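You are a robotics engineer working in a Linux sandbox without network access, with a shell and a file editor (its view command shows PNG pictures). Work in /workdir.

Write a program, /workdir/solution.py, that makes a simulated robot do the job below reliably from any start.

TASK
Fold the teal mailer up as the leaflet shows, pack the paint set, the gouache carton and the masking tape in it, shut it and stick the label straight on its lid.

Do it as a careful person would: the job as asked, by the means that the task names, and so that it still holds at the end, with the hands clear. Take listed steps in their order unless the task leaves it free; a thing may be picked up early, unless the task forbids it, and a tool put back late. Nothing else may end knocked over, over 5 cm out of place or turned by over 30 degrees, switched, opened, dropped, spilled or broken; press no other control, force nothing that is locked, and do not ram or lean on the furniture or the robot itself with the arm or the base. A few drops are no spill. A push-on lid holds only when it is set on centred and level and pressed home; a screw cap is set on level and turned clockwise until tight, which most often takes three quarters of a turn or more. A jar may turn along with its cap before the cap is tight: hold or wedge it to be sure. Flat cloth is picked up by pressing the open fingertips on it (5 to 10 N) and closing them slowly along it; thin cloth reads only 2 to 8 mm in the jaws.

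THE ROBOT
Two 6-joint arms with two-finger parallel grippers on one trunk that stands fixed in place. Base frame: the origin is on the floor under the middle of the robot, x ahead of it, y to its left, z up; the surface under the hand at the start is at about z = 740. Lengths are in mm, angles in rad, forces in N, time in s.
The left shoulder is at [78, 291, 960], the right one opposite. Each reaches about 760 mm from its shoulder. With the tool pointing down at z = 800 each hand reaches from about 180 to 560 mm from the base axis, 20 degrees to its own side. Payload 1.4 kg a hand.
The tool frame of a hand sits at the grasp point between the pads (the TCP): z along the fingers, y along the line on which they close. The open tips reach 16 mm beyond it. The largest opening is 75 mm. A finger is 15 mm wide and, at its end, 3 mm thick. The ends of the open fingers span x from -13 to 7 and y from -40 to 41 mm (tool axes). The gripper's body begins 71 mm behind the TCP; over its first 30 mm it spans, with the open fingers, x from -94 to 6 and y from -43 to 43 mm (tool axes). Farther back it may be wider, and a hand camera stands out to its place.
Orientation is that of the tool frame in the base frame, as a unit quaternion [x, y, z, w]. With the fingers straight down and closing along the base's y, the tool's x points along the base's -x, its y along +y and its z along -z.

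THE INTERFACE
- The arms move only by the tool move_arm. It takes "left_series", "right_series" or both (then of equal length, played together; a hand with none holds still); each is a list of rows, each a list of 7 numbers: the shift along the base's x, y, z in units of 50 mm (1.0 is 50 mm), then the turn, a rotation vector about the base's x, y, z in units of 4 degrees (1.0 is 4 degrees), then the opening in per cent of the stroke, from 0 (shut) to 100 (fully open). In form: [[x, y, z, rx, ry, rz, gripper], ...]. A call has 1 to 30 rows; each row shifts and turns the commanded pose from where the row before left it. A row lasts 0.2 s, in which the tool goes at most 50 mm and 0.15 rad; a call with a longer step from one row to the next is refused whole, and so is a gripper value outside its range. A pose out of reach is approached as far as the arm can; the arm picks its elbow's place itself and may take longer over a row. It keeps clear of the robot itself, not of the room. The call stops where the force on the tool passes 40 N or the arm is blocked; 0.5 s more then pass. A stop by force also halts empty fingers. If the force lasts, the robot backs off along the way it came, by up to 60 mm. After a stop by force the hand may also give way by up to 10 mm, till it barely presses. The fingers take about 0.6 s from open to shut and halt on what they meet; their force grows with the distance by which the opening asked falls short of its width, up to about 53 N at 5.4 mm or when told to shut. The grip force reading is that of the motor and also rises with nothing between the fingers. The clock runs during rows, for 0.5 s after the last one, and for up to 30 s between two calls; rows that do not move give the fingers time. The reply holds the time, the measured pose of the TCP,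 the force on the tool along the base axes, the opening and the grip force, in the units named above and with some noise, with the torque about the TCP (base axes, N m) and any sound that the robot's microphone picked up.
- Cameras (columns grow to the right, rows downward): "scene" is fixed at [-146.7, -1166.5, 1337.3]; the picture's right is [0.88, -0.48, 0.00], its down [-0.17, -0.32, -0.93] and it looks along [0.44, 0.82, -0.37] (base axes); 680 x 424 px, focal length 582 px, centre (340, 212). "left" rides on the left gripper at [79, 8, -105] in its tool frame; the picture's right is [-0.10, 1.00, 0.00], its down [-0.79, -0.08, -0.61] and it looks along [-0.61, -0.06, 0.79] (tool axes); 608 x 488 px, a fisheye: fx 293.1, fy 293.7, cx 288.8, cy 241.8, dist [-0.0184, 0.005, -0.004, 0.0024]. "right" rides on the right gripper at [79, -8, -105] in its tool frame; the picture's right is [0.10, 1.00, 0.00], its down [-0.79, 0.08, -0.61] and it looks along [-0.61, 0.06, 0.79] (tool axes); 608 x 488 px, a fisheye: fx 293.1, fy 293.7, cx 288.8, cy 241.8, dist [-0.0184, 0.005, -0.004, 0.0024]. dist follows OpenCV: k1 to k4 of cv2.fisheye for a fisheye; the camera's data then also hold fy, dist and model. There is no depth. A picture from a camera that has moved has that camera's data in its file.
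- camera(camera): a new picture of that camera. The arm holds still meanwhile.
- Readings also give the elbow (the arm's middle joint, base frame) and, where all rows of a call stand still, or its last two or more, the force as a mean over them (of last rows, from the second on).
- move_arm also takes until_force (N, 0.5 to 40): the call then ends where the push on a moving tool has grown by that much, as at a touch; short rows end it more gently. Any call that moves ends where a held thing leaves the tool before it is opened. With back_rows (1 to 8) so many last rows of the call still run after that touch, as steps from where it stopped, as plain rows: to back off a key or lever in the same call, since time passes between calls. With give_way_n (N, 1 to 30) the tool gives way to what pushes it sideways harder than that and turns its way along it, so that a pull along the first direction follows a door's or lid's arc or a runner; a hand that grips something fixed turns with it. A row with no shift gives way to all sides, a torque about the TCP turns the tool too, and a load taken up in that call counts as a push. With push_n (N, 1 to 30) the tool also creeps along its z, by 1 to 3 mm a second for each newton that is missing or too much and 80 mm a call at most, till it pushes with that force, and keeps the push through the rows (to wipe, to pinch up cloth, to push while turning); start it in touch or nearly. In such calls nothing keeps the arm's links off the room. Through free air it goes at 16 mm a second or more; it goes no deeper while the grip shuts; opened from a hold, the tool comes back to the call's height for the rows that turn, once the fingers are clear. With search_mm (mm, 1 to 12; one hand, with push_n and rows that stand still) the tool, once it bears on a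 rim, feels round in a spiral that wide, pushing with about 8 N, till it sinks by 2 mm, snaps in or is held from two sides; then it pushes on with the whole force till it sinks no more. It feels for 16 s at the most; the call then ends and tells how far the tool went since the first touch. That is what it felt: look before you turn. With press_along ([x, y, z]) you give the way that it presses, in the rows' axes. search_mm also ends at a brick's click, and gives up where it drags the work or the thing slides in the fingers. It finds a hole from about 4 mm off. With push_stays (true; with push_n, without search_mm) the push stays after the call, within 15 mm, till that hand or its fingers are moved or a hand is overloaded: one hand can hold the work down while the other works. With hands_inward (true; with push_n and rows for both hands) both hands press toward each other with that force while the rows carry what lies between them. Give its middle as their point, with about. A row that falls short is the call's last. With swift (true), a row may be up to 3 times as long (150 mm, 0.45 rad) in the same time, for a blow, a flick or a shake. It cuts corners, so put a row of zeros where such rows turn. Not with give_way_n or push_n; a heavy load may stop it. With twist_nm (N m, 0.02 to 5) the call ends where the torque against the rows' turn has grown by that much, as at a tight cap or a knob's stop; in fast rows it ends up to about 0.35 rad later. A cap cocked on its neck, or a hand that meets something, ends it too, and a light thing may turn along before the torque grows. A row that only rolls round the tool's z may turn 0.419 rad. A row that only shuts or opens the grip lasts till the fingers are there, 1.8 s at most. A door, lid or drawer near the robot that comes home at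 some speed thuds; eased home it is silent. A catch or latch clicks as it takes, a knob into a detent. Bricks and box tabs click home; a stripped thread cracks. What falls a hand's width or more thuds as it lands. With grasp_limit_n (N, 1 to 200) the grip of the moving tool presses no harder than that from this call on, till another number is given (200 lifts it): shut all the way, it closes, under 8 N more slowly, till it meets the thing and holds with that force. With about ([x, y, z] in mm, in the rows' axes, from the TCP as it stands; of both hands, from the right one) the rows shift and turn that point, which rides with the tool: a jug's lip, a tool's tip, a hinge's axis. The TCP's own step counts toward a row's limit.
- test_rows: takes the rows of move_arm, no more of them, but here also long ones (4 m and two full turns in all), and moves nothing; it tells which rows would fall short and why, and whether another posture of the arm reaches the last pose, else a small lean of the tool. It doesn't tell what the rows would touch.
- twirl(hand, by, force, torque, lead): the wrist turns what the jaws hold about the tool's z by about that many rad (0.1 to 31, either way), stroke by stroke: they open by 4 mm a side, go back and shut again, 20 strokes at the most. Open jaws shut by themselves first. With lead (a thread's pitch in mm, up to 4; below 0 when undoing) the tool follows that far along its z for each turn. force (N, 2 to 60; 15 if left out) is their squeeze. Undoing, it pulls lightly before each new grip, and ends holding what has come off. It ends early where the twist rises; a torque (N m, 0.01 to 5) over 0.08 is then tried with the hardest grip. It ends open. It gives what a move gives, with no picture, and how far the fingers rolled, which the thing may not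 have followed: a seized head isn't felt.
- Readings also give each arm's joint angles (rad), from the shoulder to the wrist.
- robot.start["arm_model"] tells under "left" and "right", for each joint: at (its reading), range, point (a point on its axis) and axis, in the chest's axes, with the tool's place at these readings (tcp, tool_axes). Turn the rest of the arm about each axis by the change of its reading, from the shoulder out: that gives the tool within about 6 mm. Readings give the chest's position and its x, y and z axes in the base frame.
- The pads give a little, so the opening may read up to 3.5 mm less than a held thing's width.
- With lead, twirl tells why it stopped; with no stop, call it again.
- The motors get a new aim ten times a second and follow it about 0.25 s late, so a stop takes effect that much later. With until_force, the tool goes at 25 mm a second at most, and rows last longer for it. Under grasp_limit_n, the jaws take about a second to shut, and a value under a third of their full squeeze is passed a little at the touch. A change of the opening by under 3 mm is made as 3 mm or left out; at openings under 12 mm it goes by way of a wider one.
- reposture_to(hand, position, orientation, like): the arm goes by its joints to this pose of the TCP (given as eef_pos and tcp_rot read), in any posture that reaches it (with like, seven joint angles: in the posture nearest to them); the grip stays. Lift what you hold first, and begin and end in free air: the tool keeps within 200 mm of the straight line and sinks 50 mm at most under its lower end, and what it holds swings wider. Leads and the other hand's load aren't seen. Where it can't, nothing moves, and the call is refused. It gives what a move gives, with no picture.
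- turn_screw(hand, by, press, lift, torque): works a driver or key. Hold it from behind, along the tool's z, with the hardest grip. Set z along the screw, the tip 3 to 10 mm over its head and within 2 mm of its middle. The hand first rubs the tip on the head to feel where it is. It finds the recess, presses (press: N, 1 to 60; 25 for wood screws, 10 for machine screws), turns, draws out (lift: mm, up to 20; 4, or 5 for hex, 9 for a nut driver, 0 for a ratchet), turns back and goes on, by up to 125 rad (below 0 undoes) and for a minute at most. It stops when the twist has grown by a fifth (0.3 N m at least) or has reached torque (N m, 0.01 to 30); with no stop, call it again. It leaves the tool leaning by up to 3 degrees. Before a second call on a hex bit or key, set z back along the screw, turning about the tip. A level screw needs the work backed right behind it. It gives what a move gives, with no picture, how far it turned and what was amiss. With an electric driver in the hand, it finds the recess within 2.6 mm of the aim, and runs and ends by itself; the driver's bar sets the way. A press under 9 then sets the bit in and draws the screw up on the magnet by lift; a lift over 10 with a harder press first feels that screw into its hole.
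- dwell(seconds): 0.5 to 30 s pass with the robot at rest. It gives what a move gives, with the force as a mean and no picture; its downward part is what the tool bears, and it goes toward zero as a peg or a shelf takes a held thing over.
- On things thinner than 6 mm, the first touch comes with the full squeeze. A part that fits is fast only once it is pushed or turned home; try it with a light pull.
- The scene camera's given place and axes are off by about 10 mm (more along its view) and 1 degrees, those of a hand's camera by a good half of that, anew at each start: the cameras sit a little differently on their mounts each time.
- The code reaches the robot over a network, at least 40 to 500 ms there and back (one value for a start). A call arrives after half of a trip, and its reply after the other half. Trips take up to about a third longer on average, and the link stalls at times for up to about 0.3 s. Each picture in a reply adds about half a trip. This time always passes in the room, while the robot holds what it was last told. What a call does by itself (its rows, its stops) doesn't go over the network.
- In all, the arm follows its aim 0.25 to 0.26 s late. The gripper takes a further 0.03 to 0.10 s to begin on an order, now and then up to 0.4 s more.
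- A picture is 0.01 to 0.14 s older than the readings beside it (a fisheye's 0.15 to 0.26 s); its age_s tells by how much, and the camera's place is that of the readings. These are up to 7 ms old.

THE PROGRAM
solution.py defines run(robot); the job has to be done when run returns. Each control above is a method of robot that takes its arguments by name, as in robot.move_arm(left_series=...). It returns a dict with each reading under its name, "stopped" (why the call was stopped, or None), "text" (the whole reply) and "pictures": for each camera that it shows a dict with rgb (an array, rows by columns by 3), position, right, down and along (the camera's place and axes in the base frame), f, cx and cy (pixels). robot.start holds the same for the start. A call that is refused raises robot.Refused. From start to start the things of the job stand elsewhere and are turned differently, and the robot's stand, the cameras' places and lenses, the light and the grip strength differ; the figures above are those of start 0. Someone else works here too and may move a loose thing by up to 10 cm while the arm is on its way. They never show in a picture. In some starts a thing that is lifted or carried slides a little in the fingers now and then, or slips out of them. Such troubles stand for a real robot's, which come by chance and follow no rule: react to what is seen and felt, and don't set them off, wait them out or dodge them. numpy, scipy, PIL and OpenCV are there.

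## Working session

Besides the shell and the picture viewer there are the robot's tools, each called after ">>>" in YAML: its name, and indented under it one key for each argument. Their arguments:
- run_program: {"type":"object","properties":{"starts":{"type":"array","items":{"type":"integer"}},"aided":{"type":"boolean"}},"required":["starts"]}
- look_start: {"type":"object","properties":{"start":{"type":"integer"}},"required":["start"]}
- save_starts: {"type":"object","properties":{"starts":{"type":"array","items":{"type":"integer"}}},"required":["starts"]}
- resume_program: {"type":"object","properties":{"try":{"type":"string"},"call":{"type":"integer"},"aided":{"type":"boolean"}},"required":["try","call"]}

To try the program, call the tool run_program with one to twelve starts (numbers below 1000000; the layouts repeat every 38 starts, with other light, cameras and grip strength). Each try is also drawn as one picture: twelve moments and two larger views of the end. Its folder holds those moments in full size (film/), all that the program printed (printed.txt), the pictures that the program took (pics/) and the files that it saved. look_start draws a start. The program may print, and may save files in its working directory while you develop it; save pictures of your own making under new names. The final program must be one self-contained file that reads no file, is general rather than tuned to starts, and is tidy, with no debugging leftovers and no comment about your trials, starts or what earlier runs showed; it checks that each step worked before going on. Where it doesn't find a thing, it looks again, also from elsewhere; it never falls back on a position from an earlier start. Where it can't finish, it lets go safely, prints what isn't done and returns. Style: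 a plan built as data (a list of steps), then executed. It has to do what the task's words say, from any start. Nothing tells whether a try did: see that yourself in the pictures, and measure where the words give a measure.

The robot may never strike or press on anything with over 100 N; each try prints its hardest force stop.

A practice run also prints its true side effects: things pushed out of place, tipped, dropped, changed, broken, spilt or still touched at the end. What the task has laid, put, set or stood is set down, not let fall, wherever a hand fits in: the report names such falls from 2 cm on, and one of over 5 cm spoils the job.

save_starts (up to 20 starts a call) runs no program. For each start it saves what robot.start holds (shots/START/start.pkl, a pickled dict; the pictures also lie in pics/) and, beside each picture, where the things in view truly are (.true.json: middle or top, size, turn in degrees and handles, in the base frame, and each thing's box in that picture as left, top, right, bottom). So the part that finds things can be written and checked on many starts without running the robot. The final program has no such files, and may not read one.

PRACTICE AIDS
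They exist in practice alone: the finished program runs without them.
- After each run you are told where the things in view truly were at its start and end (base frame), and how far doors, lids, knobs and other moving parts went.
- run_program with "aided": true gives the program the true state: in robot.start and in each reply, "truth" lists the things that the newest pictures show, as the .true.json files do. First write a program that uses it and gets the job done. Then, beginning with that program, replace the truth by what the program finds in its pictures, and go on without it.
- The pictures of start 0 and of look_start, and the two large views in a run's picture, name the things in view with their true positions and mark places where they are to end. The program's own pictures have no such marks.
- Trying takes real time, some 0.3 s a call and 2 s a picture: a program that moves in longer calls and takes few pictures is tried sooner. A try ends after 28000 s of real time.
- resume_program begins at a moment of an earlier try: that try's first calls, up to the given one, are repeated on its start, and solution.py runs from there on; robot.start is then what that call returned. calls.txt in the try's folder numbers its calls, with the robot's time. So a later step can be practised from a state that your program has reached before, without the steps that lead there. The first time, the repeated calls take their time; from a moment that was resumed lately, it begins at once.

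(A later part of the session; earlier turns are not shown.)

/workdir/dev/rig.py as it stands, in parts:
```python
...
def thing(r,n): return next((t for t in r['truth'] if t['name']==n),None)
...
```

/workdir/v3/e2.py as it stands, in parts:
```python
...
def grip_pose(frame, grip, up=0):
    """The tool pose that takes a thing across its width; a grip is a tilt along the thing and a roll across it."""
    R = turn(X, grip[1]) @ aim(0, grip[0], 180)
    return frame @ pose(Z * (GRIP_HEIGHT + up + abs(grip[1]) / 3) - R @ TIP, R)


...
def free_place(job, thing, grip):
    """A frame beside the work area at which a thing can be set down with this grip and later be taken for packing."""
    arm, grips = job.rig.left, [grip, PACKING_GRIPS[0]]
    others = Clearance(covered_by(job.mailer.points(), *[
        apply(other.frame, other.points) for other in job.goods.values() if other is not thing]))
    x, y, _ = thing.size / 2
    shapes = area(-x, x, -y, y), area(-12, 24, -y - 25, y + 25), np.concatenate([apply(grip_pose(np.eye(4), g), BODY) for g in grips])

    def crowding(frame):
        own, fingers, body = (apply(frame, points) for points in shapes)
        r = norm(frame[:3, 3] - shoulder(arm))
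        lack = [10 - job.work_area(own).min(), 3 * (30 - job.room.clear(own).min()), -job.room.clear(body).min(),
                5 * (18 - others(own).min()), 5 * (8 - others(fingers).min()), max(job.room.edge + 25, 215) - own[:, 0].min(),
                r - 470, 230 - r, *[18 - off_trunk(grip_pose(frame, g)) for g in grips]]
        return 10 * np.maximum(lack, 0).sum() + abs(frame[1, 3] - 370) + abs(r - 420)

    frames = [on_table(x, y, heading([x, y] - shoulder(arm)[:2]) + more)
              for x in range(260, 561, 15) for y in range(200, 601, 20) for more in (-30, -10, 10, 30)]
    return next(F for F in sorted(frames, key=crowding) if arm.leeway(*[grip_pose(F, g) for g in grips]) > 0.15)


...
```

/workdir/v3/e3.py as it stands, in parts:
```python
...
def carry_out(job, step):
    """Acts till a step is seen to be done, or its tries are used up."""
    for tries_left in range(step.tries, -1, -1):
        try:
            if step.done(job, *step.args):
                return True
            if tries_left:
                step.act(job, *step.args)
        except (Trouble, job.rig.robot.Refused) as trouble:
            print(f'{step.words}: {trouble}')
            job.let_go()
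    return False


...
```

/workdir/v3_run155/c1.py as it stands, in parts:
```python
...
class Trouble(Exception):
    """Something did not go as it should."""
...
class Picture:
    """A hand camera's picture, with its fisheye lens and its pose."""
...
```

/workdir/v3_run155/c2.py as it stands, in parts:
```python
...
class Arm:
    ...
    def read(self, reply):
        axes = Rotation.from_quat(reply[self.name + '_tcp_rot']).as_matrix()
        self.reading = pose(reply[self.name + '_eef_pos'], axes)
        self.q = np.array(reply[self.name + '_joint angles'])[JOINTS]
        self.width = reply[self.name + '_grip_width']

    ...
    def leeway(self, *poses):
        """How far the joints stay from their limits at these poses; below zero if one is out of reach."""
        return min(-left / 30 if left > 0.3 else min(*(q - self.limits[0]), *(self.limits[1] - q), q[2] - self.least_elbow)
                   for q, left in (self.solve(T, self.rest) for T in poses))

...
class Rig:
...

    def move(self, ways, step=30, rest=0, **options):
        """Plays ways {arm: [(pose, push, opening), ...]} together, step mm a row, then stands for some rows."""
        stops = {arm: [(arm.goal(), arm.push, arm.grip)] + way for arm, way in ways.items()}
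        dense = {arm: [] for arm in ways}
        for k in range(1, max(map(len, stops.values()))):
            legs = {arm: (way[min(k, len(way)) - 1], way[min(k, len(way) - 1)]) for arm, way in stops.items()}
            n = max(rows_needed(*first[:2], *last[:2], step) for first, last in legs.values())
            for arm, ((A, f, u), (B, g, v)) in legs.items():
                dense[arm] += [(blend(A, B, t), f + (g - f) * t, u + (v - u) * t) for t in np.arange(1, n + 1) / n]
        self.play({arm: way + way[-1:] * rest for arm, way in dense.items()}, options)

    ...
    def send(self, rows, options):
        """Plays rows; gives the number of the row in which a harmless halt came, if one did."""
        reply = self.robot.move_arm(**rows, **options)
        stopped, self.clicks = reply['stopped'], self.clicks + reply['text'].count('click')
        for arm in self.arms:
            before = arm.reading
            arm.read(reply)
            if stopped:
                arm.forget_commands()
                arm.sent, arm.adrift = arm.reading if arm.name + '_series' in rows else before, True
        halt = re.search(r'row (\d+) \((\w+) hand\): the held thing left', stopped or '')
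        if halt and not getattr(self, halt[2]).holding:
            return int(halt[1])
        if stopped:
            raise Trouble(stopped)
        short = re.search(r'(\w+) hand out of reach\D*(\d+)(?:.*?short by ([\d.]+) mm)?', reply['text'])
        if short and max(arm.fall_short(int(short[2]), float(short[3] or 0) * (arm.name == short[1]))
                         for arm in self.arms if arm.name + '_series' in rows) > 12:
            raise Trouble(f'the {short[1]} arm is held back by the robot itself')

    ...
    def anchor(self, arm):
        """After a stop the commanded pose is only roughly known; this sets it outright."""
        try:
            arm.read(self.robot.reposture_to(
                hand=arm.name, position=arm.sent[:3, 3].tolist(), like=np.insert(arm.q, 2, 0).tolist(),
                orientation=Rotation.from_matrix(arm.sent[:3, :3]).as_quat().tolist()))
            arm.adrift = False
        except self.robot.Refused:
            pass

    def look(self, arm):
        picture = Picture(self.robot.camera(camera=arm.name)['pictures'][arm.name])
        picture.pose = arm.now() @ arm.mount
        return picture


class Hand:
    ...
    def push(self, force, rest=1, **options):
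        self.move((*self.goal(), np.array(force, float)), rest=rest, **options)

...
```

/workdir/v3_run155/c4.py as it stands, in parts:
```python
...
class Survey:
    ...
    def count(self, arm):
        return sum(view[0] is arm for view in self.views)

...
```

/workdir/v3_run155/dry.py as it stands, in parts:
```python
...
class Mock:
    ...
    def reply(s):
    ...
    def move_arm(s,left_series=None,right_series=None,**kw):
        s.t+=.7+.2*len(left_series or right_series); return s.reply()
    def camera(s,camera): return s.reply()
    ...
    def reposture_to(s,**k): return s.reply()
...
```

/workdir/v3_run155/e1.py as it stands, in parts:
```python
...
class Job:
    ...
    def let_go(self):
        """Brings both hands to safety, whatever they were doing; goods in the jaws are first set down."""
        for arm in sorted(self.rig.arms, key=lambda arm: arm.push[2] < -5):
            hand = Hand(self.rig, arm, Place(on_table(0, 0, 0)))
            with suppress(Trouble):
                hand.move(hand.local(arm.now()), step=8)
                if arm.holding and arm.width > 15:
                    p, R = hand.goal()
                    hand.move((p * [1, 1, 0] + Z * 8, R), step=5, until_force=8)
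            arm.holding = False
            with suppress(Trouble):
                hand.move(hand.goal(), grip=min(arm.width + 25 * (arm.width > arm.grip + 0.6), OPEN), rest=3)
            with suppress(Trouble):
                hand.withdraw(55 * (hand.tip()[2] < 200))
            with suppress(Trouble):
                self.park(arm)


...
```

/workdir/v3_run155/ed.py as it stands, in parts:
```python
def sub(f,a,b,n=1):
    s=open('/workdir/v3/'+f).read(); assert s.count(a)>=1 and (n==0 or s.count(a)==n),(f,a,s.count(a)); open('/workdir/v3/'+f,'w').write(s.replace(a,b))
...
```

```bash
cd /workdir/v3 && cat d1.py d2.py
```

```text
# ---------------------------------------------------------------- the other things

def block(length, width, height, corner=0.0):
    """Points round the top and the foot of a block with rounded corners."""
    ring = [np.sign(bearing(a)) * [length / 2 - corner, width / 2 - corner, 0] + corner * bearing(a)
            for a in np.arange(7.5, 360, 15)]
    return np.r_[ring, ring + Z * height]


class Thing:
    """A small rigid thing: its shape, its colour and where it is taken to be."""

    def __init__(self, name, size, corner, colour, squeeze=0):
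        self.name, self.size, self.colour, self.squeeze = name, np.array(size, float), colour, squeeze
        self.points, self.round, self.frame = block(*size, corner), corner == size[0] / 2, None

    def alike(self, frame):
        """The frames in which the thing looks as it does in this one."""
        return [frame @ pose(ZERO, turn(Z, yaw)) for yaw in range(0, 360, 30 if self.round else 180)]


class Place:
    """A frame for a hand to work in."""

    def __init__(self, frame):
        self.frame = frame


def tints(picture):
    """Brightness and two colour ratios of each pixel, all taken against the table top's."""
    rgb = cv2.GaussianBlur(picture.rgb, (0, 0), 0.6).astype(np.float32) + 6
    r, g, b = np.moveaxis(rgb, -1, 0)
    layers = np.log(np.stack([g, r / g, g / b]))
    wood = (r > 1.15 * b) & (r > g) & (g > b)
    wood &= g >= np.percentile(g[wood], 60) if wood.any() else False
    return layers - (np.median(layers[:, wood], 1) if wood.any() else np.array([5.3, 0.15, 0.28]))[:, None, None]


COLOURS = {
    'red': lambda light, warm, yellow: (warm > 0.2) & (yellow < 0.4 * warm - 0.1) & (light > -2.6),
    'blue': lambda light, warm, yellow: (yellow < -0.45) & (yellow < warm - 0.1) & (warm < -0.12) & (light > -2.2),
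    'yellow': lambda light, warm, yellow: (yellow > 0.33) & (warm < 0.2) & (light > -1.2),
    'white': lambda light, warm, yellow: (light > -0.35) & (yellow < -0.12) & (warm < 0.01) & (warm > -0.3),
    'table': lambda light, warm, yellow: (light > -0.6) & (np.abs(yellow) < 0.09) & (np.abs(warm) < 0.06),
}
COMPASS = np.array([bearing(a)[:2] for a in range(0, 360, 10)]).T


def patches(picture, colour):
    """The convex outlines of a picture's patches of one colour, also with the blur and the glare that adjoin them."""
    light, warm, yellow = layers = tints(picture)
    mask = np.uint8(COLOURS[colour](*layers))
    if colour == 'white':
        mask = cv2.morphologyEx(mask, cv2.MORPH_OPEN, np.ones((3, 3)))
    tinted = ((np.abs(yellow) > 0.17) | (np.abs(warm) > 0.14)) & (light > -2.2) & ~is_teal(picture.rgb)
    _, groups = cv2.connectedComponents(cv2.dilate(mask, np.ones((5, 5))))
    found = [(groups == k) & (mask > 0) for k in np.nonzero(np.bincount(groups[mask > 0]) > 30)[0]]
    if colour != 'white':
        found += [ndimage.binary_dilation(patch, iterations=n, mask=tinted) for patch in found for n in (8, 70)]
    return [cv2.convexHull(cv2.findNonZero(np.uint8(patch)))[:, 0].astype(float) for patch in found]


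def fit_outline(picture, hull, points, frame, spread=(1e3, 1e3, 0, 0, 0, 1e3)):
    """Moves a frame, within a spread along and about its axes, till the points fill a hull; also gives the misfit in mm."""
    seen = (hull @ COMPASS).max(0)
    scale = norm(frame[:3, 3] - picture.pose[:3, 3]) / picture.focal[0]

    def misfit(x):
        shown = (picture.project(apply(nudged(frame, x[:6] * np.sign(spread)), points)) @ COMPASS).max(0)
        return np.r_[shown - seen + x[6], x / np.r_[np.maximum(spread, 1e-2), 0.7]]

    x = least_squares(misfit, np.zeros(7), loss='soft_l1', max_nfev=15).x
    fit = least_squares(misfit, x, loss='cauchy', max_nfev=10)
    return nudged(frame, fit.x[:6] * np.sign(spread)), np.abs(fit.fun[:len(seen)] - fit.x[6] / 2).mean() * scale


def find_thing(picture, thing, level, within):
    """The frame of a thing that lies at a height, at a place which passes a test; None if it is not to be seen."""
    best = (2.5, None)
    for hull in patches(picture, thing.colour):
        top = picture.on_level(hull, TABLE + level + thing.size[2] * 0.7)
        (x, y), sides, yaw = cv2.minAreaRect(np.float32(top[:, :2]))
        if 0.7 < max(sides) / thing.size[0] < 2 and within(x, y):
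            for angle in [0] if thing.round else (yaw, yaw + 90):
                frame, misfit = fit_outline(picture, hull, thing.points, shifted(on_table(x, y, angle), Z * level))
                best = min(best, (misfit, frame), key=lambda b: b[0])
    return best[1]


# ---------------------------------------------------------------- room on the table

CELL = 10
FLOOR_PLAN = np.stack([*np.mgrid[100:860:CELL, -700:800:CELL], np.full((76, 150), TABLE)], -1)
FEEDER = block(120, 142, 0) + [0, 38, 0]        # with the label that stands out from it, in the label's frame
LABEL_HEIGHT = 75.0


def cells_of(points):
    return (points - FLOOR_PLAN[0, 0])[..., :2] / CELL


def covered_by(*shapes):
    """The cells of the floor plan that lie in the convex hull of one of these sets of points."""
    cells = np.zeros(FLOOR_PLAN.shape[:2], np.uint8)
    for points in shapes:
        cv2.fillConvexPoly(cells, cv2.convexHull(np.int32(cells_of(points)[:, ::-1] + 0.5)), 1)
    return cells > 0


class Clearance:
    """Tells how far points lie from some cells of the floor plan; below zero inside them."""

    def __init__(self, taken):
        self.field = CELL * (ndimage.distance_transform_edt(~taken) - ndimage.distance_transform_edt(taken) + taken - 0.5)

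    def __call__(self, points):
        return ndimage.map_coordinates(self.field, np.moveaxis(cells_of(points), -1, 0), order=1, mode='nearest')


def bare_top(picture, known):
    """The cells that show the table's colour in a picture, with no step in brightness between them and some known cells."""
    layers, uv = tints(picture), np.float32(picture.project(FLOOR_PLAN))
    even = cv2.morphologyEx(cv2.blur(layers[0], (3, 3)), cv2.MORPH_GRADIENT, np.ones((3, 3))) < 0.07
    groups, _ = ndimage.label(ndimage.binary_opening(COLOURS['table'](*layers) & even, np.ones((3, 3))))
    cells = cv2.remap(np.uint16(groups), uv[..., 0], uv[..., 1], cv2.INTER_NEAREST)
    return np.isin(cells, 1 + np.nonzero(np.bincount(cells[known])[1:] > 5)[0])


class Room:
    """The table top: where its near edge runs, and how far a point is from its other edges and from what has to stay."""

    def __init__(self, pictures, loose, feeder):
        wood = np.any([bare_top(picture, covered_by(*loose, feeder)) for picture in pictures], axis=0)
        top = cv2.morphologyEx(np.uint8(wood | covered_by(*loose)), cv2.MORPH_CLOSE, np.ones((5, 5))) > 0
        x, y, _ = np.moveaxis(FLOOR_PLAN, -1, 0)
        self.edge = np.median(x[wood.argmax(0), 0][wood.any(0)])
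        ends = np.where(top | (y < 0), 999, y).min(1)[abs(x[:, 0] - self.edge - 150) < 110]
        self.clear = Clearance(~top & (x > self.edge + 35) | (y > np.percentile(ends, 30)) | covered_by(feeder))

    def station(self, yaw, wish, xs, ys, envelope):
        """The frame, near a wished place, in which the points of an envelope are clear."""
        places = np.array([(x, y, TABLE) for x in range(*xs, 5) for y in range(*ys, 5)])
        crowding = np.maximum(12 - self.clear(places[:, None] + envelope @ turn(Z, yaw).T), 0)
        cost = norm(places[:, :2] - wish, axis=1) + 5 * crowding.max(1) + crowding.sum(1) / 2
        return on_table(*places[cost.argmin(), :2], yaw)


def area(x0, x1, y0, y1):
    """Points that fill a rectangle."""
    xs, ys = (np.linspace(a, b, int(b - a) // 25 + 2) for a, b in ((x0, x1), (y0, y1)))
    return np.array([(x, y, 0) for x in xs for y in ys])


# The mailer's stations: its yaw, the wished place, the reach of the arms in x and y, and the room it and the hands need.
SIDEWAYS = (0, (390, -20), (370, 430), (-70, 45), np.r_[RIM[::4], area(-100, 70, -200, -110)])
FACING = (-90, (400, 30), (380, 430), (-20, 150), np.r_[area(-200, 305, -90, 90), area(-127, 127, 0, 165)])
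CLOSING = (-82, (390, 0), (375, 405), (-20, 40), area(-130, 160, -110, 170))

# Points on a hand, in its tool frame: the camera, the open fingers, the body and the wrist.
BODY = area(-94, 6, -43, 43) - 68 * Z
HULL = np.r_[[[88, 0, -102], [88, 0, -130], [45, 0, -115]], area(-15, 6, -45, 45), BODY, area(-74, -14, -30, 30) - 170 * Z]

# Nooks in the blank's outline in which a fingertip can stand: the place, and the way out.
NOOKS = {'front': ((147, -62, 0), (0.8, -0.6, 0)), 'back': ((147, 62, 0), (0.8, 0.6, 0)),
         'wing': ((106, 116, 0), (1, 0.3, 0)), 'flap': ((84, 220, 0), (0.7, 0.7, 0))}
PAIRS = np.array([(np.array([NOOKS['front'], NOOKS[name]]) * [[[side, 1, 1]], [[-side, 1, 1]]])[::order]
                  for name in ('back', 'wing', 'flap') for side in SIDES for order in SIDES])


def shoulder(arm):
    """The foot of the axis that the arm swings about."""
    return np.r_[arm.points[0, :2], TABLE]


def off_trunk(T):
    """How far a hand stays from the slab that juts out from the trunk, and from the shoulders on it."""
    x, y, z = apply(T, HULL).T
    slab = np.max([x - 182, abs(y) - 450, z - 890], axis=0)
    return min(*slab, *np.maximum(np.hypot(x - 78, abs(y) - 291) - 75, z - 1010))


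def within_reach(arm, T):
    """A pose for looking, drawn in from the limit of the arm's reach and away from the trunk."""
    for _ in range(12):
        T = shifted(T, 10 * X * (off_trunk(T) < 25) + 15 * bearing(heading(shoulder(arm) - T[:3, 3])) * (arm.leeway(T) < 0.15))
    return T


def standing(arm, p):
    """The tool pose with the shut fingertips standing at p, leaning only as far as the reach or the trunk demands."""
    d = p - shoulder(arm)
    camera = arm.side * max(np.interp(p[0], [280, 480], [90, 55]), 80 + arm.side * heading(d))
    tilt = np.interp(norm((d - 44 * bearing(camera))[:2]), [475, 600], [0, 40])
    R = turn(Y, np.interp(p[0], [220, 290], [18, 0])) @ aim(heading(d), tilt, camera)
    return pose(p - R @ TIP, R)


def route(arms, room, goods, start, end):
    """The next stretch of the blank's way to a frame: a pair of nooks (left hand, right hand) and frames to pass."""
    steps = np.array([15, 20, 20])
    grid = np.stack(np.mgrid[0:24, -6:10, -13:11], -1) * steps + [yaw_of(end), *end[:2, 3]]
    frames = np.array([on_table(x, y, yaw) for yaw, x, y in grid.reshape(-1, 3)])

    def places(points):
        return np.einsum('fij,...j->...fi', frames[:, :3, :3], points) + frames[:, :3, 3]

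    def short(value, least):
        return np.maximum(least - value, 0)

    outline = places(RIM[RIM_CUT][::3])
    lack = short(np.minimum(room.clear(outline), goods(outline)).min(0), 25) + short(places(Y * 46)[:, 0], room.edge + 70)
    tips = places(PAIRS[:, :, 0] + 8 * PAIRS[:, :, 1])
    lack = lack + short(tips[:, 0, :, 1] - tips[:, 1, :, 1], 180) / 2
    for arm, tip in zip(arms, np.moveaxis(tips, 1, 0)):
        r = norm(tip - shoulder(arm), axis=-1)
        lack += short(r, 240) + short(530, r) + short(tip[..., 0], max(255, room.edge + 15))
        lack += short(room.clear(tip - 45 * arm.side * Y), 65) + short(room.clear(tip), 50) + short(goods(tip), 35)
    cost = (1 + (lack / 6) ** 2).reshape(len(PAIRS), *grid.shape[:3])

    lengths = norm(np.stack(np.mgrid[0:1, -1:2, -1:2, -1:2], -1) * [0, 1.5, 1, 1], axis=-1)
    value = np.where((grid == grid[0, 6, 13]).all(-1), cost, 1e9)
    for _ in range(45):
        value = np.minimum(value, cost + ndimage.grey_erosion(value, structure=-lengths, mode='wrap'))
        value = np.minimum(value, cost + value.min(0) + 15)
        value[:, :, [0, -1]] = value[..., [0, -1]] = 1e9

    offsets = (grid - [yaw_of(start), *start[:2, 3]])
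    offsets[..., 0] = wrap(offsets[..., 0])
    node = np.array(np.unravel_index(norm(offsets[:, 1:-1, 1:-1] / steps, axis=-1).argmin(), grid[:, 1:-1, 1:-1].shape[:3])) + [0, 1, 1]
    pair, way = value[(slice(None), *node)].argmin(), []
    for _ in range(60):
        near = (node + np.argwhere(lengths[0] >= 0) - 1) % grid.shape[:3]
        onward = value[(pair, *near.T)] + np.where(lengths > 0, lengths, 1e9).ravel()
        if onward.min() > value[(pair, *node)] - cost[(pair, *node)] + 1e-3:
            break
        node = near[onward.argmin()]
        way.append(frames[np.ravel_multi_index(node, grid.shape[:3])])
    return PAIRS[pair], way or [end]
```

```bash
cd /workdir/v3 && cat > /tmp/e.py <<'EOF'
from ed import *
sub('e2.py','''    return next(F for F in sorted(frames, key=crowding) if arm.leeway(*[grip_pose(F, g) for g in grips]) > 0.15)
''','''    for frame in sorted(frames, key=crowding):
        if arm.leeway(*[grip_pose(frame, g) for g in grips]) > 0.15:
            return frame
    raise Trouble(f'there is no place for the {thing.name}')
''')
sub('e3.py','except (Trouble, job.rig.robot.Refused) as trouble:','except (Trouble, job.rig.robot.Refused, ValueError) as trouble:')
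sub('e1.py','''        for arm in sorted(self.rig.arms, key=lambda arm: arm.push[2] < -5):''','''        regardless = suppress(Trouble, self.rig.robot.Refused)
        for arm in sorted(self.rig.arms, key=lambda arm: arm.push[2] < -5):''')
sub('e1.py','with suppress(Trouble):','with regardless:',4)
sub('c2.py','''        reply = self.robot.move_arm(**rows, **options)
        stopped, self.clicks = reply['stopped'], self.clicks + reply['text'].count('click')
''','''        reply = self.listen(self.robot.move_arm(**rows, **options))
        stopped = reply['stopped']
''')
sub('c2.py','''    def move(self, ways, step=30''','''    def listen(self, reply):
        """Counts the clicks that a reply tells of, and passes it on."""
        self.clicks += reply['text'].count('click')
        return reply

    def move(self, ways, step=30''')
sub('c2.py','''        try:
            arm.read(self.robot.reposture_to(
                hand=arm.name, position=arm.sent[:3, 3].tolist(), like=np.insert(arm.q, 2, 0).tolist(),
                orientation=Rotation.from_matrix(arm.sent[:3, :3]).as_quat().tolist()))
            arm.adrift = False
        except self.robot.Refused:
            pass
''','''        with suppress(self.robot.Refused):
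            arm.read(self.listen(self.robot.reposture_to(
                hand=arm.name, position=arm.sent[:3, 3].tolist(), like=np.insert(arm.q, 2, 0).tolist(),
                orientation=Rotation.from_matrix(arm.sent[:3, :3]).as_quat().tolist())))
            arm.adrift = False
''')
sub('c2.py',"Picture(self.robot.camera(camera=arm.name)['pictures']","Picture(self.listen(self.robot.camera(camera=arm.name))['pictures']")
EOF
PYTHONPATH=. python3 /tmp/e.py; grep -n "def camera" -A4 dry.py | cut -c1-200; grep -rl "camera" ../runs/00*/printed.txt 2>/dev/null | head -3; ./m.sh 'GIVE_UP=3'; (./d.sh 7 0 & ./d.sh 30 0; wait)
```

```text
28:    def camera(s,camera): return s.reply()
29-    class Refused(Exception): pass
30-    def reposture_to(s,**k): return s.reply()
31-    def dwell(s,seconds): return s.reply()
32-exec(open('/workdir/v3/drypatch.py').read(),ns)
0@0 1@0 2@13x2 3@37 4@54 6@87 7@122 8@135 9@154 10@173 12@239 14@271 15@283 16@306 17@329 18@356 19@375x2 20@389 22@404 24@419 25@446 END 485 t993  
 S0 S1 S2 S3 S4 S5 S6 S7 S8 S9 S10 S11 S12 S13 S14 S15 S16 S17 S18 S19 S20 S21 S22 S23 S24 S25 S26 

0@0 1@0 2@13x2 3@37x2 4@67 6@100 7@135 8@148 9@167 10@186 12@252 14@284 15@296 16@319 17@342 18@369 19@388x2 20@402 22@417 24@432 25@459 END 498 t1028  
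 S0 S1 S2 S3 S4 S5 S6 S7 S8 S9 S10 S11 S12 S13 S14 S15 S16 S17 S18 S19 S20 S21 S22 S23 S24 S25 S26 
```

>>> run_program:
  starts: [380,381,382,383,384,385,386,387,389,393,395,396]
  aided: true

```text
start 380: the program ran to its end; ended at 1347 s after 606 calls; force stops 1, the hardest at 40 N; side effects: none; picture: runs/156_start380/film.png
truly, at the start (base frame, mm): teal mailer middle [474.0, -78.0, 741.0], turned -129.0 degrees; paint set middle [401.0, 197.0, 750.0], turned 83.0 degrees; teal mailer inside top [477.0, -80.0, 743.0], turned -129.0 degrees; gouache carton middle [494.0, 246.0, 751.0], turned 84.0 degrees; masking tape middle [643.0, 205.0, 749.0], turned 25.0 degrees; label middle [513.0, -452.0, 815.0], turned -80.0 degrees; teal mailer right front ear middle [338.0, -115.0, 741.0], turned to -0.0 degrees (shut 90.0, open 0.0); teal mailer right wall top middle [379.0, -196.0, 741.0], turned to 0.0 degrees (shut 90.0, open 0.0); teal mailer right inner wall middle [360.0, -220.0, 741.0], turned to 0.0 degrees (shut 90.0, open 0.0); teal mailer right outer wall middle [399.0, -172.0, 741.0], turned to -0.0 degrees (shut 90.0, open 0.0); teal mailer front wall middle [409.0, -25.0, 741.0], turned to 0.0 degrees (shut 90.0, open 0.0); teal mailer right back ear middle [467.0, -219.0, 741.0], turned to 0.0 degrees (shut 90.0, open 0.0); teal mailer back wall middle [540.0, -130.0, 741.0], turned to -0.0 degrees (shut 90.0, open 0.0); teal mailer right lid wing middle [541.0, -262.0, 741.0], turned to 0.0 degrees (shut 90.0, open 0.0); teal mailer left front ear middle [482.0, 64.0, 741.0], turned to -0.0 degrees (shut 90.0, open 0.0); teal mailer left outer wall middle [550.0, 17.0, 741.0], turned to -0.0 degrees (shut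 90.0, open 0.0)
truly, at the end (base frame, mm): label middle [399.0, -4.0, 796.0], turned -82.0 degrees; teal mailer left wall top middle [386.0, 84.0, 797.0], turned to 82.4 degrees (shut 90.0, open 0.0); teal mailer right wall top middle [410.0, -95.0, 797.0], turned to 83.1 degrees (shut 90.0, open 0.0); teal mailer left outer wall middle [385.0, 87.0, 769.0], turned to 89.5 degrees (shut 90.0, open 0.0); teal mailer left inner wall middle [386.0, 80.0, 770.0], turned to 96.8 degrees (shut 90.0, open 0.0); teal mailer left lid wing middle [387.0, 76.0, 774.0], turned to 88.9 degrees (shut 90.0, open 0.0); teal mailer right outer wall middle [410.0, -99.0, 769.0], turned to 89.5 degrees (shut 90.0, open 0.0); teal mailer right inner wall middle [409.0, -91.0, 770.0], turned to 96.1 degrees (shut 90.0, open 0.0); teal mailer right lid wing middle [409.0, -87.0, 774.0], turned to 88.9 degrees (shut 90.0, open 0.0); label feeder middle [562.0, -443.0, 777.0], turned -80.0 degrees; teal mailer front wall middle [341.0, -13.0, 769.0], turned to 89.3 degrees (shut 90.0, open 0.0); teal mailer tuck flap middle [344.0, -13.0, 768.0], turned to 88.5 degrees (shut 90.0, open 0.0); teal mailer lid middle [398.0, -6.0, 794.0], turned to 91.2 degrees (shut 90.0, open 0.0)
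truly, parts that move: teal mailer right front ear turns from 90 (shut) to 0 (open) degrees: -0 at the start, -77.4 to 172 on the way, 89.5 at the end; teal mailer right wall top turns from 90 (shut) to 0 (open) degrees: 0 at the start, 0 to 98.8 on the way, 83.1 at the end; teal mailer right inner wall turns from 90 (shut) to 0 (open) degrees: 0 at the start, 0 to 98.6 on the way, 96.1 at the end; teal mailer right outer wall turns from 90 (shut) to 0 (open) degrees: -0 at the start, -0.8 to 90.5 on the way, 89.5 at the end; teal mailer front wall turns from 90 (shut) to 0 (open) degrees: 0 at the start, 0 to 160.8 on the way, 89.3 at the end; teal mailer right back ear turns from 90 (shut) to 0 (open) degrees: 0 at the start, -12 to 157.1 on the way, 89.5 at the end; teal mailer back wall turns from 90 (shut) to 0 (open) degrees: -0 at the start, -0 to 140.5 on the way, 91.1 at the end; teal mailer right lid wing turns from 90 (shut) to 0 (open) degrees: 0 at the start, 0 to 156.6 on the way, 88.9 at the end
0@0 1@41 2@54x3 3@90x4 raise the front wall: the pad slid off the edge
4@142x2 6@198 7@237 8@250 fold the left ears in: stopped in row 11 (left hand): the force on the tool passed its limit at 40 N (the readings are from after the stop); the commanded pose is now the measured one
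9@269x2 10@306 12@349 14@386 15@398 16@421 17@444 18@472 20@491 22@506 24@521 25@558 END 606 t1347 FEr=90 Tr=83 Ir=96 Or=90 fr=89 BEr=90 ba=91 Wr=89 FEl=90 Ol=90 li=91 Il=97 Tl=82 BEl=90 Wl=89 fl=88 @=(398,-6,741,-82,0) paint=-33,-11,0,z13,t0 gouac=3,40,0,z14,t0 maski=36,-10,28,z12,t0 label=-2,1,0,z56,t2

start 381: the program ran to its end; ended at 1123 s after 547 calls; force stops 0; side effects: none; picture: runs/156_start381/film.png
truly, at the start (base frame, mm): teal mailer middle [467.0, -61.0, 741.0], turned 150.0 degrees; paint set middle [565.0, 399.0, 750.0], turned 26.0 degrees; teal mailer inside top [465.0, -64.0, 743.0], turned 150.0 degrees; gouache carton middle [301.0, 252.0, 751.0], turned -70.0 degrees; masking tape middle [496.0, 263.0, 749.0], turned -9.0 degrees; label middle [580.0, -296.0, 815.0], turned -111.0 degrees; teal mailer right inner wall middle [308.0, 29.0, 741.0], turned to 0.0 degrees (shut 90.0, open 0.0); teal mailer right front ear middle [408.0, 68.0, 741.0], turned to -0.0 degrees (shut 90.0, open 0.0); teal mailer right wall top middle [335.0, 14.0, 741.0], turned to 0.0 degrees (shut 90.0, open 0.0); teal mailer right outer wall middle [361.0, -1.0, 741.0], turned to -0.0 degrees (shut 90.0, open 0.0); teal mailer tuck flap middle [346.0, -274.0, 741.0], turned to -0.0 degrees (shut 90.0, open 0.0); teal mailer right back ear middle [326.0, -76.0, 741.0], turned to 0.0 degrees (shut 90.0, open 0.0); sienna watercolour pan middle [393.0, -658.0, 752.0], turned -91.0 degrees; teal mailer front wall middle [508.0, 12.0, 741.0], turned to 0.0 degrees (shut 90.0, open 0.0); teal mailer lid middle [385.0, -205.0, 741.0], turned to -0.0 degrees (shut 90.0, open 0.0); teal mailer left lid wing middle [473.0, -257.0, 741.0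], turned to 0.0 degrees (shut 90.0, open 0.0)
truly, at the end (base frame, mm): label middle [380.0, 0.0, 796.0], turned -84.0 degrees; teal mailer right wall top middle [388.0, -91.0, 797.0], turned to 82.7 degrees (shut 90.0, open 0.0); teal mailer left wall top middle [373.0, 88.0, 797.0], turned to 83.7 degrees (shut 90.0, open 0.0); teal mailer right outer wall middle [388.0, -95.0, 769.0], turned to 89.5 degrees (shut 90.0, open 0.0); teal mailer left outer wall middle [373.0, 92.0, 769.0], turned to 89.5 degrees (shut 90.0, open 0.0); teal mailer right inner wall middle [388.0, -88.0, 770.0], turned to 96.5 degrees (shut 90.0, open 0.0); teal mailer right lid wing middle [387.0, -84.0, 774.0], turned to 88.9 degrees (shut 90.0, open 0.0); teal mailer left inner wall middle [373.0, 85.0, 770.0], turned to 95.5 degrees (shut 90.0, open 0.0); teal mailer left lid wing middle [374.0, 81.0, 774.0], turned to 88.9 degrees (shut 90.0, open 0.0); teal mailer front wall middle [324.0, -6.0, 769.0], turned to 89.3 degrees (shut 90.0, open 0.0); teal mailer tuck flap middle [327.0, -6.0, 768.0], turned to 88.4 degrees (shut 90.0, open 0.0); teal mailer lid middle [381.0, -1.0, 794.0], turned to 91.1 degrees (shut 90.0, open 0.0); label feeder middle [626.0, -314.0, 777.0], turned -111.0 degrees; sienna watercolour pan middle [393.0, -658.0, 752.0], turned -91.0 degrees; teal mailer back wall middle [436.0, 3.0, 769.0], turned to 91.2 degrees (shut 90.0, open 0.0); lime watercolour pan middle [457.0, -657.0, 752.0], turned -84.0 degrees
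truly, parts that move: teal mailer right inner wall turns from 90 (shut) to 0 (open) degrees: 0 at the start, -0.1 to 98.6 on the way, 96.5 at the end; teal mailer right front ear turns from 90 (shut) to 0 (open) degrees: -0 at the start, -78.3 to 172 on the way, 89.5 at the end; teal mailer right wall top turns from 90 (shut) to 0 (open) degrees: 0 at the start, -0.2 to 98.7 on the way, 82.7 at the end; teal mailer right outer wall turns from 90 (shut) to 0 (open) degrees: -0 at the start, -1.4 to 90.5 on the way, 89.5 at the end; teal mailer tuck flap turns from 90 (shut) to 0 (open) degrees: -0 at the start, -1.4 to 146.6 on the way, 88.4 at the end; teal mailer right back ear turns from 90 (shut) to 0 (open) degrees: 0 at the start, -2.7 to 159.9 on the way, 89.5 at the end; teal mailer front wall turns from 90 (shut) to 0 (open) degrees: 0 at the start, 0 to 161.1 on the way, 89.3 at the end; teal mailer lid turns from 90 (shut) to 0 (open) degrees: -0 at the start, -61.3 to 91.3 on the way, 91.1 at the end
0@0 1@41 2@54x2 3@78x3 4@125 6@160 7@197 8@210 9@229 10@248 12@291 14@323 15@335 16@358 17@381 18@409 20@428 22@443 24@458 25@499 END 547 t1123 Ir=96 FEr=90 Tr=83 Or=90 fl=88 BEr=90 fr=89 li=91 Wl=89 Wr=89 ba=91 BEl=90 Ol=90 FEl=90 Tl=84 Il=96 @=(380,-1,741,-85,0) paint=-38,-8,-1,z13,t0 gouac=-0,40,0,z14,t0 maski=37,-8,23,z12,t0 label=-1,0,1,z56,t2

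start 382: the program ran to its end; ended at 1153 s after 550 calls; force stops 0; side effects: none; picture: runs/156_start382/film.png
truly, at the start (base frame, mm): teal mailer middle [349.0, 40.0, 741.0], turned -108.0 degrees; paint set middle [457.0, 430.0, 750.0], turned -48.0 degrees; teal mailer inside top [353.0, 39.0, 743.0], turned -108.0 degrees; gouache carton middle [337.0, 362.0, 751.0], turned -165.0 degrees; masking tape middle [513.0, 333.0, 749.0], turned 30.0 degrees; label middle [456.0, -281.0, 815.0], turned -65.0 degrees; teal mailer left inner wall middle [406.0, 213.0, 741.0], turned to 0.0 degrees (shut 90.0, open 0.0); teal mailer left front ear middle [306.0, 175.0, 741.0], turned to -0.0 degrees (shut 90.0, open 0.0); sienna watercolour pan middle [343.0, -558.0, 752.0], turned -91.0 degrees; teal mailer left wall top middle [397.0, 184.0, 741.0], turned to 0.0 degrees (shut 90.0, open 0.0); teal mailer left outer wall middle [387.0, 155.0, 741.0], turned to -0.0 degrees (shut 90.0, open 0.0); lime watercolour pan middle [407.0, -557.0, 752.0], turned -84.0 degrees; rose watercolour pan middle [343.0, -603.0, 752.0], turned -90.0 degrees; label feeder middle [502.0, -260.0, 777.0], turned -65.0 degrees; grey watercolour pan middle [407.0, -605.0, 752.0], turned -93.0 degrees; teal mailer left back ear middle [464.0, 123.0, 741.0], turned to 0.0 degrees (shut 90.0, open 0.0)
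truly, at the end (base frame, mm): label middle [380.0, -11.0, 796.0], turned -90.0 degrees; teal mailer right wall top middle [381.0, -100.0, 797.0], turned to 80.9 degrees (shut 90.0, open 0.0); label feeder middle [502.0, -260.0, 777.0], turned -65.0 degrees; teal mailer right outer wall middle [381.0, -103.0, 769.0], turned to 89.6 degrees (shut 90.0, open 0.0); sienna watercolour pan middle [343.0, -558.0, 752.0], turned -91.0 degrees; teal mailer left wall top middle [376.0, 80.0, 797.0], turned to 83.9 degrees (shut 90.0, open 0.0); teal mailer right inner wall middle [381.0, -96.0, 771.0], turned to 98.3 degrees (shut 90.0, open 0.0); teal mailer right lid wing middle [381.0, -92.0, 774.0], turned to 88.9 degrees (shut 90.0, open 0.0); teal mailer left outer wall middle [376.0, 84.0, 769.0], turned to 89.5 degrees (shut 90.0, open 0.0); teal mailer left inner wall middle [376.0, 77.0, 770.0], turned to 95.3 degrees (shut 90.0, open 0.0); teal mailer left lid wing middle [377.0, 73.0, 774.0], turned to 88.9 degrees (shut 90.0, open 0.0); lime watercolour pan middle [407.0, -557.0, 752.0], turned -84.0 degrees; rose watercolour pan middle [343.0, -603.0, 752.0], turned -90.0 degrees; grey watercolour pan middle [407.0, -605.0, 752.0], turned -93.0 degrees; teal mailer front wall middle [322.0, -11.0, 769.0], turned to 89.3 degrees (shut 90.0, open 0.0); teal mailer lid middle [379.0, -10.0, 794.0], turned to 91.2 degrees (shut 90.0, open 0.0)
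truly, parts that move: teal mailer left inner wall turns from 90 (shut) to 0 (open) degrees: 0 at the start, 0 to 98.4 on the way, 95.3 at the end; teal mailer left front ear turns from 90 (shut) to 0 (open) degrees: -0 at the start, -78.7 to 172 on the way, 89.5 at the end; teal mailer left wall top turns from 90 (shut) to 0 (open) degrees: 0 at the start, 0 to 99.2 on the way, 83.9 at the end; teal mailer left outer wall turns from 90 (shut) to 0 (open) degrees: -0 at the start, -0.7 to 90.5 on the way, 89.5 at the end; teal mailer left back ear turns from 90 (shut) to 0 (open) degrees: 0 at the start, -12.9 to 167.3 on the way, 89.5 at the end; teal mailer right inner wall turns from 90 (shut) to 0 (open) degrees: 0 at the start, 0 to 109.4 on the way, 98.3 at the end; teal mailer right wall top turns from 90 (shut) to 0 (open) degrees: 0 at the start, 0 to 98.9 on the way, 80.9 at the end; teal mailer front wall turns from 90 (shut) to 0 (open) degrees: 0 at the start, 0 to 161.2 on the way, 89.3 at the end
0@0 1@41 2@54x2 3@78 4@99 6@134 7@172 8@185 9@204 10@223 12@279 14@311 15@323 16@346 17@369 18@397 20@416 22@431 24@450x2 25@506 END 550 t1153 Il=95 FEl=90 Tl=84 Ol=90 BEl=90 Ir=98 Tr=81 fr=89 ba=91 FEr=90 Or=90 BEr=90 Wl=89 li=91 Wr=89 fl=88 @=(379,-10,741,-89,0) paint=-30,-8,0,z13,t0 gouac=1,40,0,z14,t0 maski=41,-7,-23,z12,t0 label=1,1,-1,z56,t2

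start 383: the program ran to its end; ended at 1287 s after 587 calls; force stops 0; side effects: none; picture: runs/156_start383/film.png
truly, at the start (base frame, mm): teal mailer middle [418.0, -197.0, 741.0], turned -114.0 degrees; paint set middle [330.0, 216.0, 750.0], turned -89.0 degrees; teal mailer inside top [422.0, -199.0, 743.0], turned -114.0 degrees; gouache carton middle [460.0, 110.0, 751.0], turned 21.0 degrees; masking tape middle [255.0, -8.0, 749.0], turned 12.0 degrees; label middle [401.0, -458.0, 815.0], turned -108.0 degrees; teal mailer left front ear middle [388.0, -59.0, 741.0], turned to -0.0 degrees (shut 90.0, open 0.0); teal mailer right front ear middle [297.0, -270.0, 741.0], turned to -0.0 degrees (shut 90.0, open 0.0); teal mailer right outer wall middle [370.0, -308.0, 741.0], turned to -0.0 degrees (shut 90.0, open 0.0); teal mailer right wall top middle [358.0, -337.0, 741.0], turned to 0.0 degrees (shut 90.0, open 0.0); teal mailer front wall middle [341.0, -164.0, 741.0], turned to 0.0 degrees (shut 90.0, open 0.0); teal mailer right inner wall middle [345.0, -364.0, 741.0], turned to 0.0 degrees (shut 90.0, open 0.0); teal mailer right back ear middle [448.0, -336.0, 741.0], turned to 0.0 degrees (shut 90.0, open 0.0); teal mailer back wall middle [495.0, -231.0, 741.0], turned to -0.0 degrees (shut 90.0, open 0.0); teal mailer left wall top middle [479.0, -58.0, 741.0], turned to 0.0 degrees (shut 90.0, open 0.0); teal mailer left outer wall middle [467.0, -86.0, 741.0], turned to -0.0 degrees (shut 90.0, open 0.0)
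truly, at the end (base frame, mm): label middle [406.0, -3.0, 796.0], turned -84.0 degrees; label feeder middle [449.0, -473.0, 777.0], turned -108.0 degrees; teal mailer left wall top middle [394.0, 87.0, 797.0], turned to 81.4 degrees (shut 90.0, open 0.0); teal mailer right wall top middle [416.0, -92.0, 797.0], turned to 81.5 degrees (shut 90.0, open 0.0); teal mailer left outer wall middle [394.0, 91.0, 769.0], turned to 89.6 degrees (shut 90.0, open 0.0); teal mailer left inner wall middle [395.0, 84.0, 771.0], turned to 97.8 degrees (shut 90.0, open 0.0); teal mailer left lid wing middle [395.0, 80.0, 774.0], turned to 88.9 degrees (shut 90.0, open 0.0); teal mailer right outer wall middle [416.0, -95.0, 769.0], turned to 89.6 degrees (shut 90.0, open 0.0); teal mailer right inner wall middle [415.0, -88.0, 770.0], turned to 97.6 degrees (shut 90.0, open 0.0); teal mailer front wall middle [349.0, -9.0, 769.0], turned to 89.3 degrees (shut 90.0, open 0.0); teal mailer tuck flap middle [352.0, -8.0, 768.0], turned to 88.4 degrees (shut 90.0, open 0.0); teal mailer lid middle [406.0, -2.0, 794.0], turned to 91.2 degrees (shut 90.0, open 0.0)
truly, parts that move: teal mailer left front ear turns from 90 (shut) to 0 (open) degrees: -0 at the start, -78.1 to 172 on the way, 89.5 at the end; teal mailer right front ear turns from 90 (shut) to 0 (open) degrees: -0 at the start, -78.1 to 172 on the way, 89.5 at the end; teal mailer right outer wall turns from 90 (shut) to 0 (open) degrees: -0 at the start, -0.6 to 90.6 on the way, 89.6 at the end; teal mailer right wall top turns from 90 (shut) to 0 (open) degrees: 0 at the start, 0 to 98.7 on the way, 81.5 at the end; teal mailer front wall turns from 90 (shut) to 0 (open) degrees: 0 at the start, 0 to 161 on the way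, 89.3 at the end; teal mailer right inner wall turns from 90 (shut) to 0 (open) degrees: 0 at the start, 0 to 99.9 on the way, 97.6 at the end; teal mailer right back ear turns from 90 (shut) to 0 (open) degrees: 0 at the start, -3.7 to 164.2 on the way, 89.5 at the end; teal mailer back wall turns from 90 (shut) to 0 (open) degrees: -0 at the start, -0 to 136.5 on the way, 91.1 at the end
0@0 1@41 2@54x3 3@90x2 raise the front wall: the pad slid off the edge
4@128x2 6@184 7@220 8@233 9@252 10@271 12@317 13@360 14@370 15@382 16@406 17@429 18@457 20@476 22@491 24@506 25@543 END 587 t1286 FEl=90 FEr=90 Or=90 Tr=82 fr=89 Ir=98 BEr=90 ba=91 Tl=81 Ol=90 Wr=89 Il=98 BEl=90 Wl=89 li=91 fl=88 @=(405,-2,741,-83,0) paint=-29,-10,1,z13,t0 gouac=-6,40,0,z14,t0 maski=38,-11,-75,z12,t0 label=1,1,-1,z56,t2

start 384: the program ran to its end; ended at 1323 s after 598 calls; force stops 0; side effects: none; picture: runs/156_start384/film.png
truly, at the start (base frame, mm): teal mailer middle [316.0, 39.0, 741.0], turned -114.0 degrees; paint set middle [234.0, 280.0, 750.0], turned -54.0 degrees; teal mailer inside top [319.0, 38.0, 743.0], turned -114.0 degrees; gouache carton middle [511.0, 151.0, 751.0], turned 42.0 degrees; masking tape middle [352.0, 375.0, 749.0], turned -5.0 degrees; label middle [452.0, -267.0, 815.0], turned -125.0 degrees; teal mailer right outer wall middle [267.0, -71.0, 741.0], turned to -0.0 degrees (shut 90.0, open 0.0); teal mailer right wall top middle [254.0, -100.0, 741.0], turned to 0.0 degrees (shut 90.0, open 0.0); teal mailer right front ear middle [194.0, -32.0, 741.0], turned to -0.0 degrees (shut 90.0, open 0.0); teal mailer right inner wall middle [242.0, -127.0, 741.0], turned to 0.0 degrees (shut 90.0, open 0.0); teal mailer right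 back ear middle [345.0, -99.0, 741.0], turned to 0.0 degrees (shut 90.0, open 0.0); teal mailer front wall middle [239.0, 73.0, 741.0], turned to 0.0 degrees (shut 90.0, open 0.0); teal mailer back wall middle [393.0, 5.0, 741.0], turned to -0.0 degrees (shut 90.0, open 0.0); teal mailer left front ear middle [286.0, 178.0, 741.0], turned to -0.0 degrees (shut 90.0, open 0.0); teal mailer right lid wing middle [428.0, -122.0, 741.0], turned to 0.0 degrees (shut 90.0, open 0.0); teal mailer left outer wall middle [365.0, 150.0, 741.0], turned to -0.0 degrees (shut 90.0, open 0.0)
truly, at the end (base frame, mm): label middle [387.0, -5.0, 797.0], turned -85.0 degrees; label feeder middle [493.0, -296.0, 777.0], turned -125.0 degrees; teal mailer left wall top middle [373.0, 89.0, 797.0], turned to 81.8 degrees (shut 90.0, open 0.0); teal mailer right wall top middle [387.0, -91.0, 797.0], turned to 81.3 degrees (shut 90.0, open 0.0); teal mailer left outer wall middle [373.0, 93.0, 769.0], turned to 89.5 degrees (shut 90.0, open 0.0); teal mailer left inner wall middle [374.0, 85.0, 770.0], turned to 97.4 degrees (shut 90.0, open 0.0); teal mailer right outer wall middle [387.0, -94.0, 769.0], turned to 89.6 degrees (shut 90.0, open 0.0); teal mailer left lid wing middle [374.0, 81.0, 774.0], turned to 88.9 degrees (shut 90.0, open 0.0); teal mailer right inner wall middle [387.0, -87.0, 771.0], turned to 97.9 degrees (shut 90.0, open 0.0); teal mailer front wall middle [324.0, -5.0, 769.0], turned to 89.3 degrees (shut 90.0, open 0.0); teal mailer lid middle [381.0, -1.0, 794.0], turned to 91.2 degrees (shut 90.0, open 0.0); sienna watercolour pan middle [293.0, -658.0, 752.0], turned -91.0 degrees; lime watercolour pan middle [357.0, -657.0, 752.0], turned -84.0 degrees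; mailer leaflet middle [676.0, 300.0, 873.0], turned -89.0 degrees; rose watercolour pan middle [293.0, -703.0, 752.0], turned -90.0 degrees; grey watercolour pan middle [357.0, -705.0, 752.0], turned -93.0 degrees
truly, parts that move: teal mailer right outer wall turns from 90 (shut) to 0 (open) degrees: -0 at the start, -0.8 to 90.5 on the way, 89.6 at the end; teal mailer right wall top turns from 90 (shut) to 0 (open) degrees: 0 at the start, 0 to 99.3 on the way, 81.3 at the end; teal mailer right front ear turns from 90 (shut) to 0 (open) degrees: -0 at the start, -77.9 to 172 on the way, 89.5 at the end; teal mailer right inner wall turns from 90 (shut) to 0 (open) degrees: 0 at the start, 0 to 108.2 on the way, 97.9 at the end; teal mailer right back ear turns from 90 (shut) to 0 (open) degrees: 0 at the start, -6.1 to 159 on the way, 89.5 at the end; teal mailer front wall turns from 90 (shut) to 0 (open) degrees: 0 at the start, 0 to 160.9 on the way, 89.3 at the end; teal mailer back wall turns from 90 (shut) to 0 (open) degrees: -0 at the start, -0.2 to 137.6 on the way, 91.2 at the end; teal mailer left front ear turns from 90 (shut) to 0 (open) degrees: -0 at the start, -77.9 to 172 on the way, 89.5 at the end
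0@0 1@41 2@54x3 3@94x2 raise the front wall: the pad slid off the edge
4@128x2 raise the back wall: the pad slid off the edge
6@184x2 7@243 8@256 9@275 10@294 12@336 14@373 15@385 16@408 17@431 18@459 20@478 22@493 24@508 25@548 END 598 t1323 Or=90 Tr=81 FEr=90 Ir=98 BEr=90 fr=89 ba=91 FEl=90 Wr=89 Ol=90 Tl=82 Il=97 BEl=90 li=91 Wl=89 fl=88 @=(380,-1,741,-86,0) paint=-25,-8,1,z13,t0 gouac=1,41,0,z14,t0 maski=44,-8,-67,z12,t0 label=4,7,1,z57,t2

start 385: the program ran to its end; ended at 1152 s after 535 calls; force stops 0; side effects: none; picture: runs/156_start385/film.png
truly, at the start (base frame, mm): teal mailer middle [331.0, -57.0, 741.0], turned -113.0 degrees; paint set middle [353.0, 215.0, 750.0], turned -117.0 degrees; teal mailer inside top [334.0, -59.0, 743.0], turned -113.0 degrees; gouache carton middle [457.0, 405.0, 751.0], turned -126.0 degrees; masking tape middle [464.0, 259.0, 749.0], turned 6.0 degrees; label middle [484.0, -357.0, 815.0], turned -74.0 degrees; teal mailer right outer wall middle [283.0, -169.0, 741.0], turned to -0.0 degrees (shut 90.0, open 0.0); teal mailer back wall middle [408.0, -90.0, 741.0], turned to -0.0 degrees (shut 90.0, open 0.0); teal mailer right wall top middle [271.0, -197.0, 741.0], turned to 0.0 degrees (shut 90.0, open 0.0); teal mailer right back ear middle [362.0, -195.0, 741.0], turned to 0.0 degrees (shut 90.0, open 0.0); teal mailer front wall middle [254.0, -25.0, 741.0], turned to 0.0 degrees (shut 90.0, open 0.0); teal mailer right front ear middle [210.0, -131.0, 741.0], turned to -0.0 degrees (shut 90.0, open 0.0); teal mailer right inner wall middle [259.0, -225.0, 741.0], turned to 0.0 degrees (shut 90.0, open 0.0); teal mailer right lid wing middle [445.0, -217.0, 741.0], turned to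 0.0 degrees (shut 90.0, open 0.0); teal mailer lid middle [484.0, -123.0, 741.0], turned to -0.0 degrees (shut 90.0, open 0.0); teal mailer left outer wall middle [378.0, 54.0, 741.0], turned to -0.0 degrees (shut 90.0, open 0.0)
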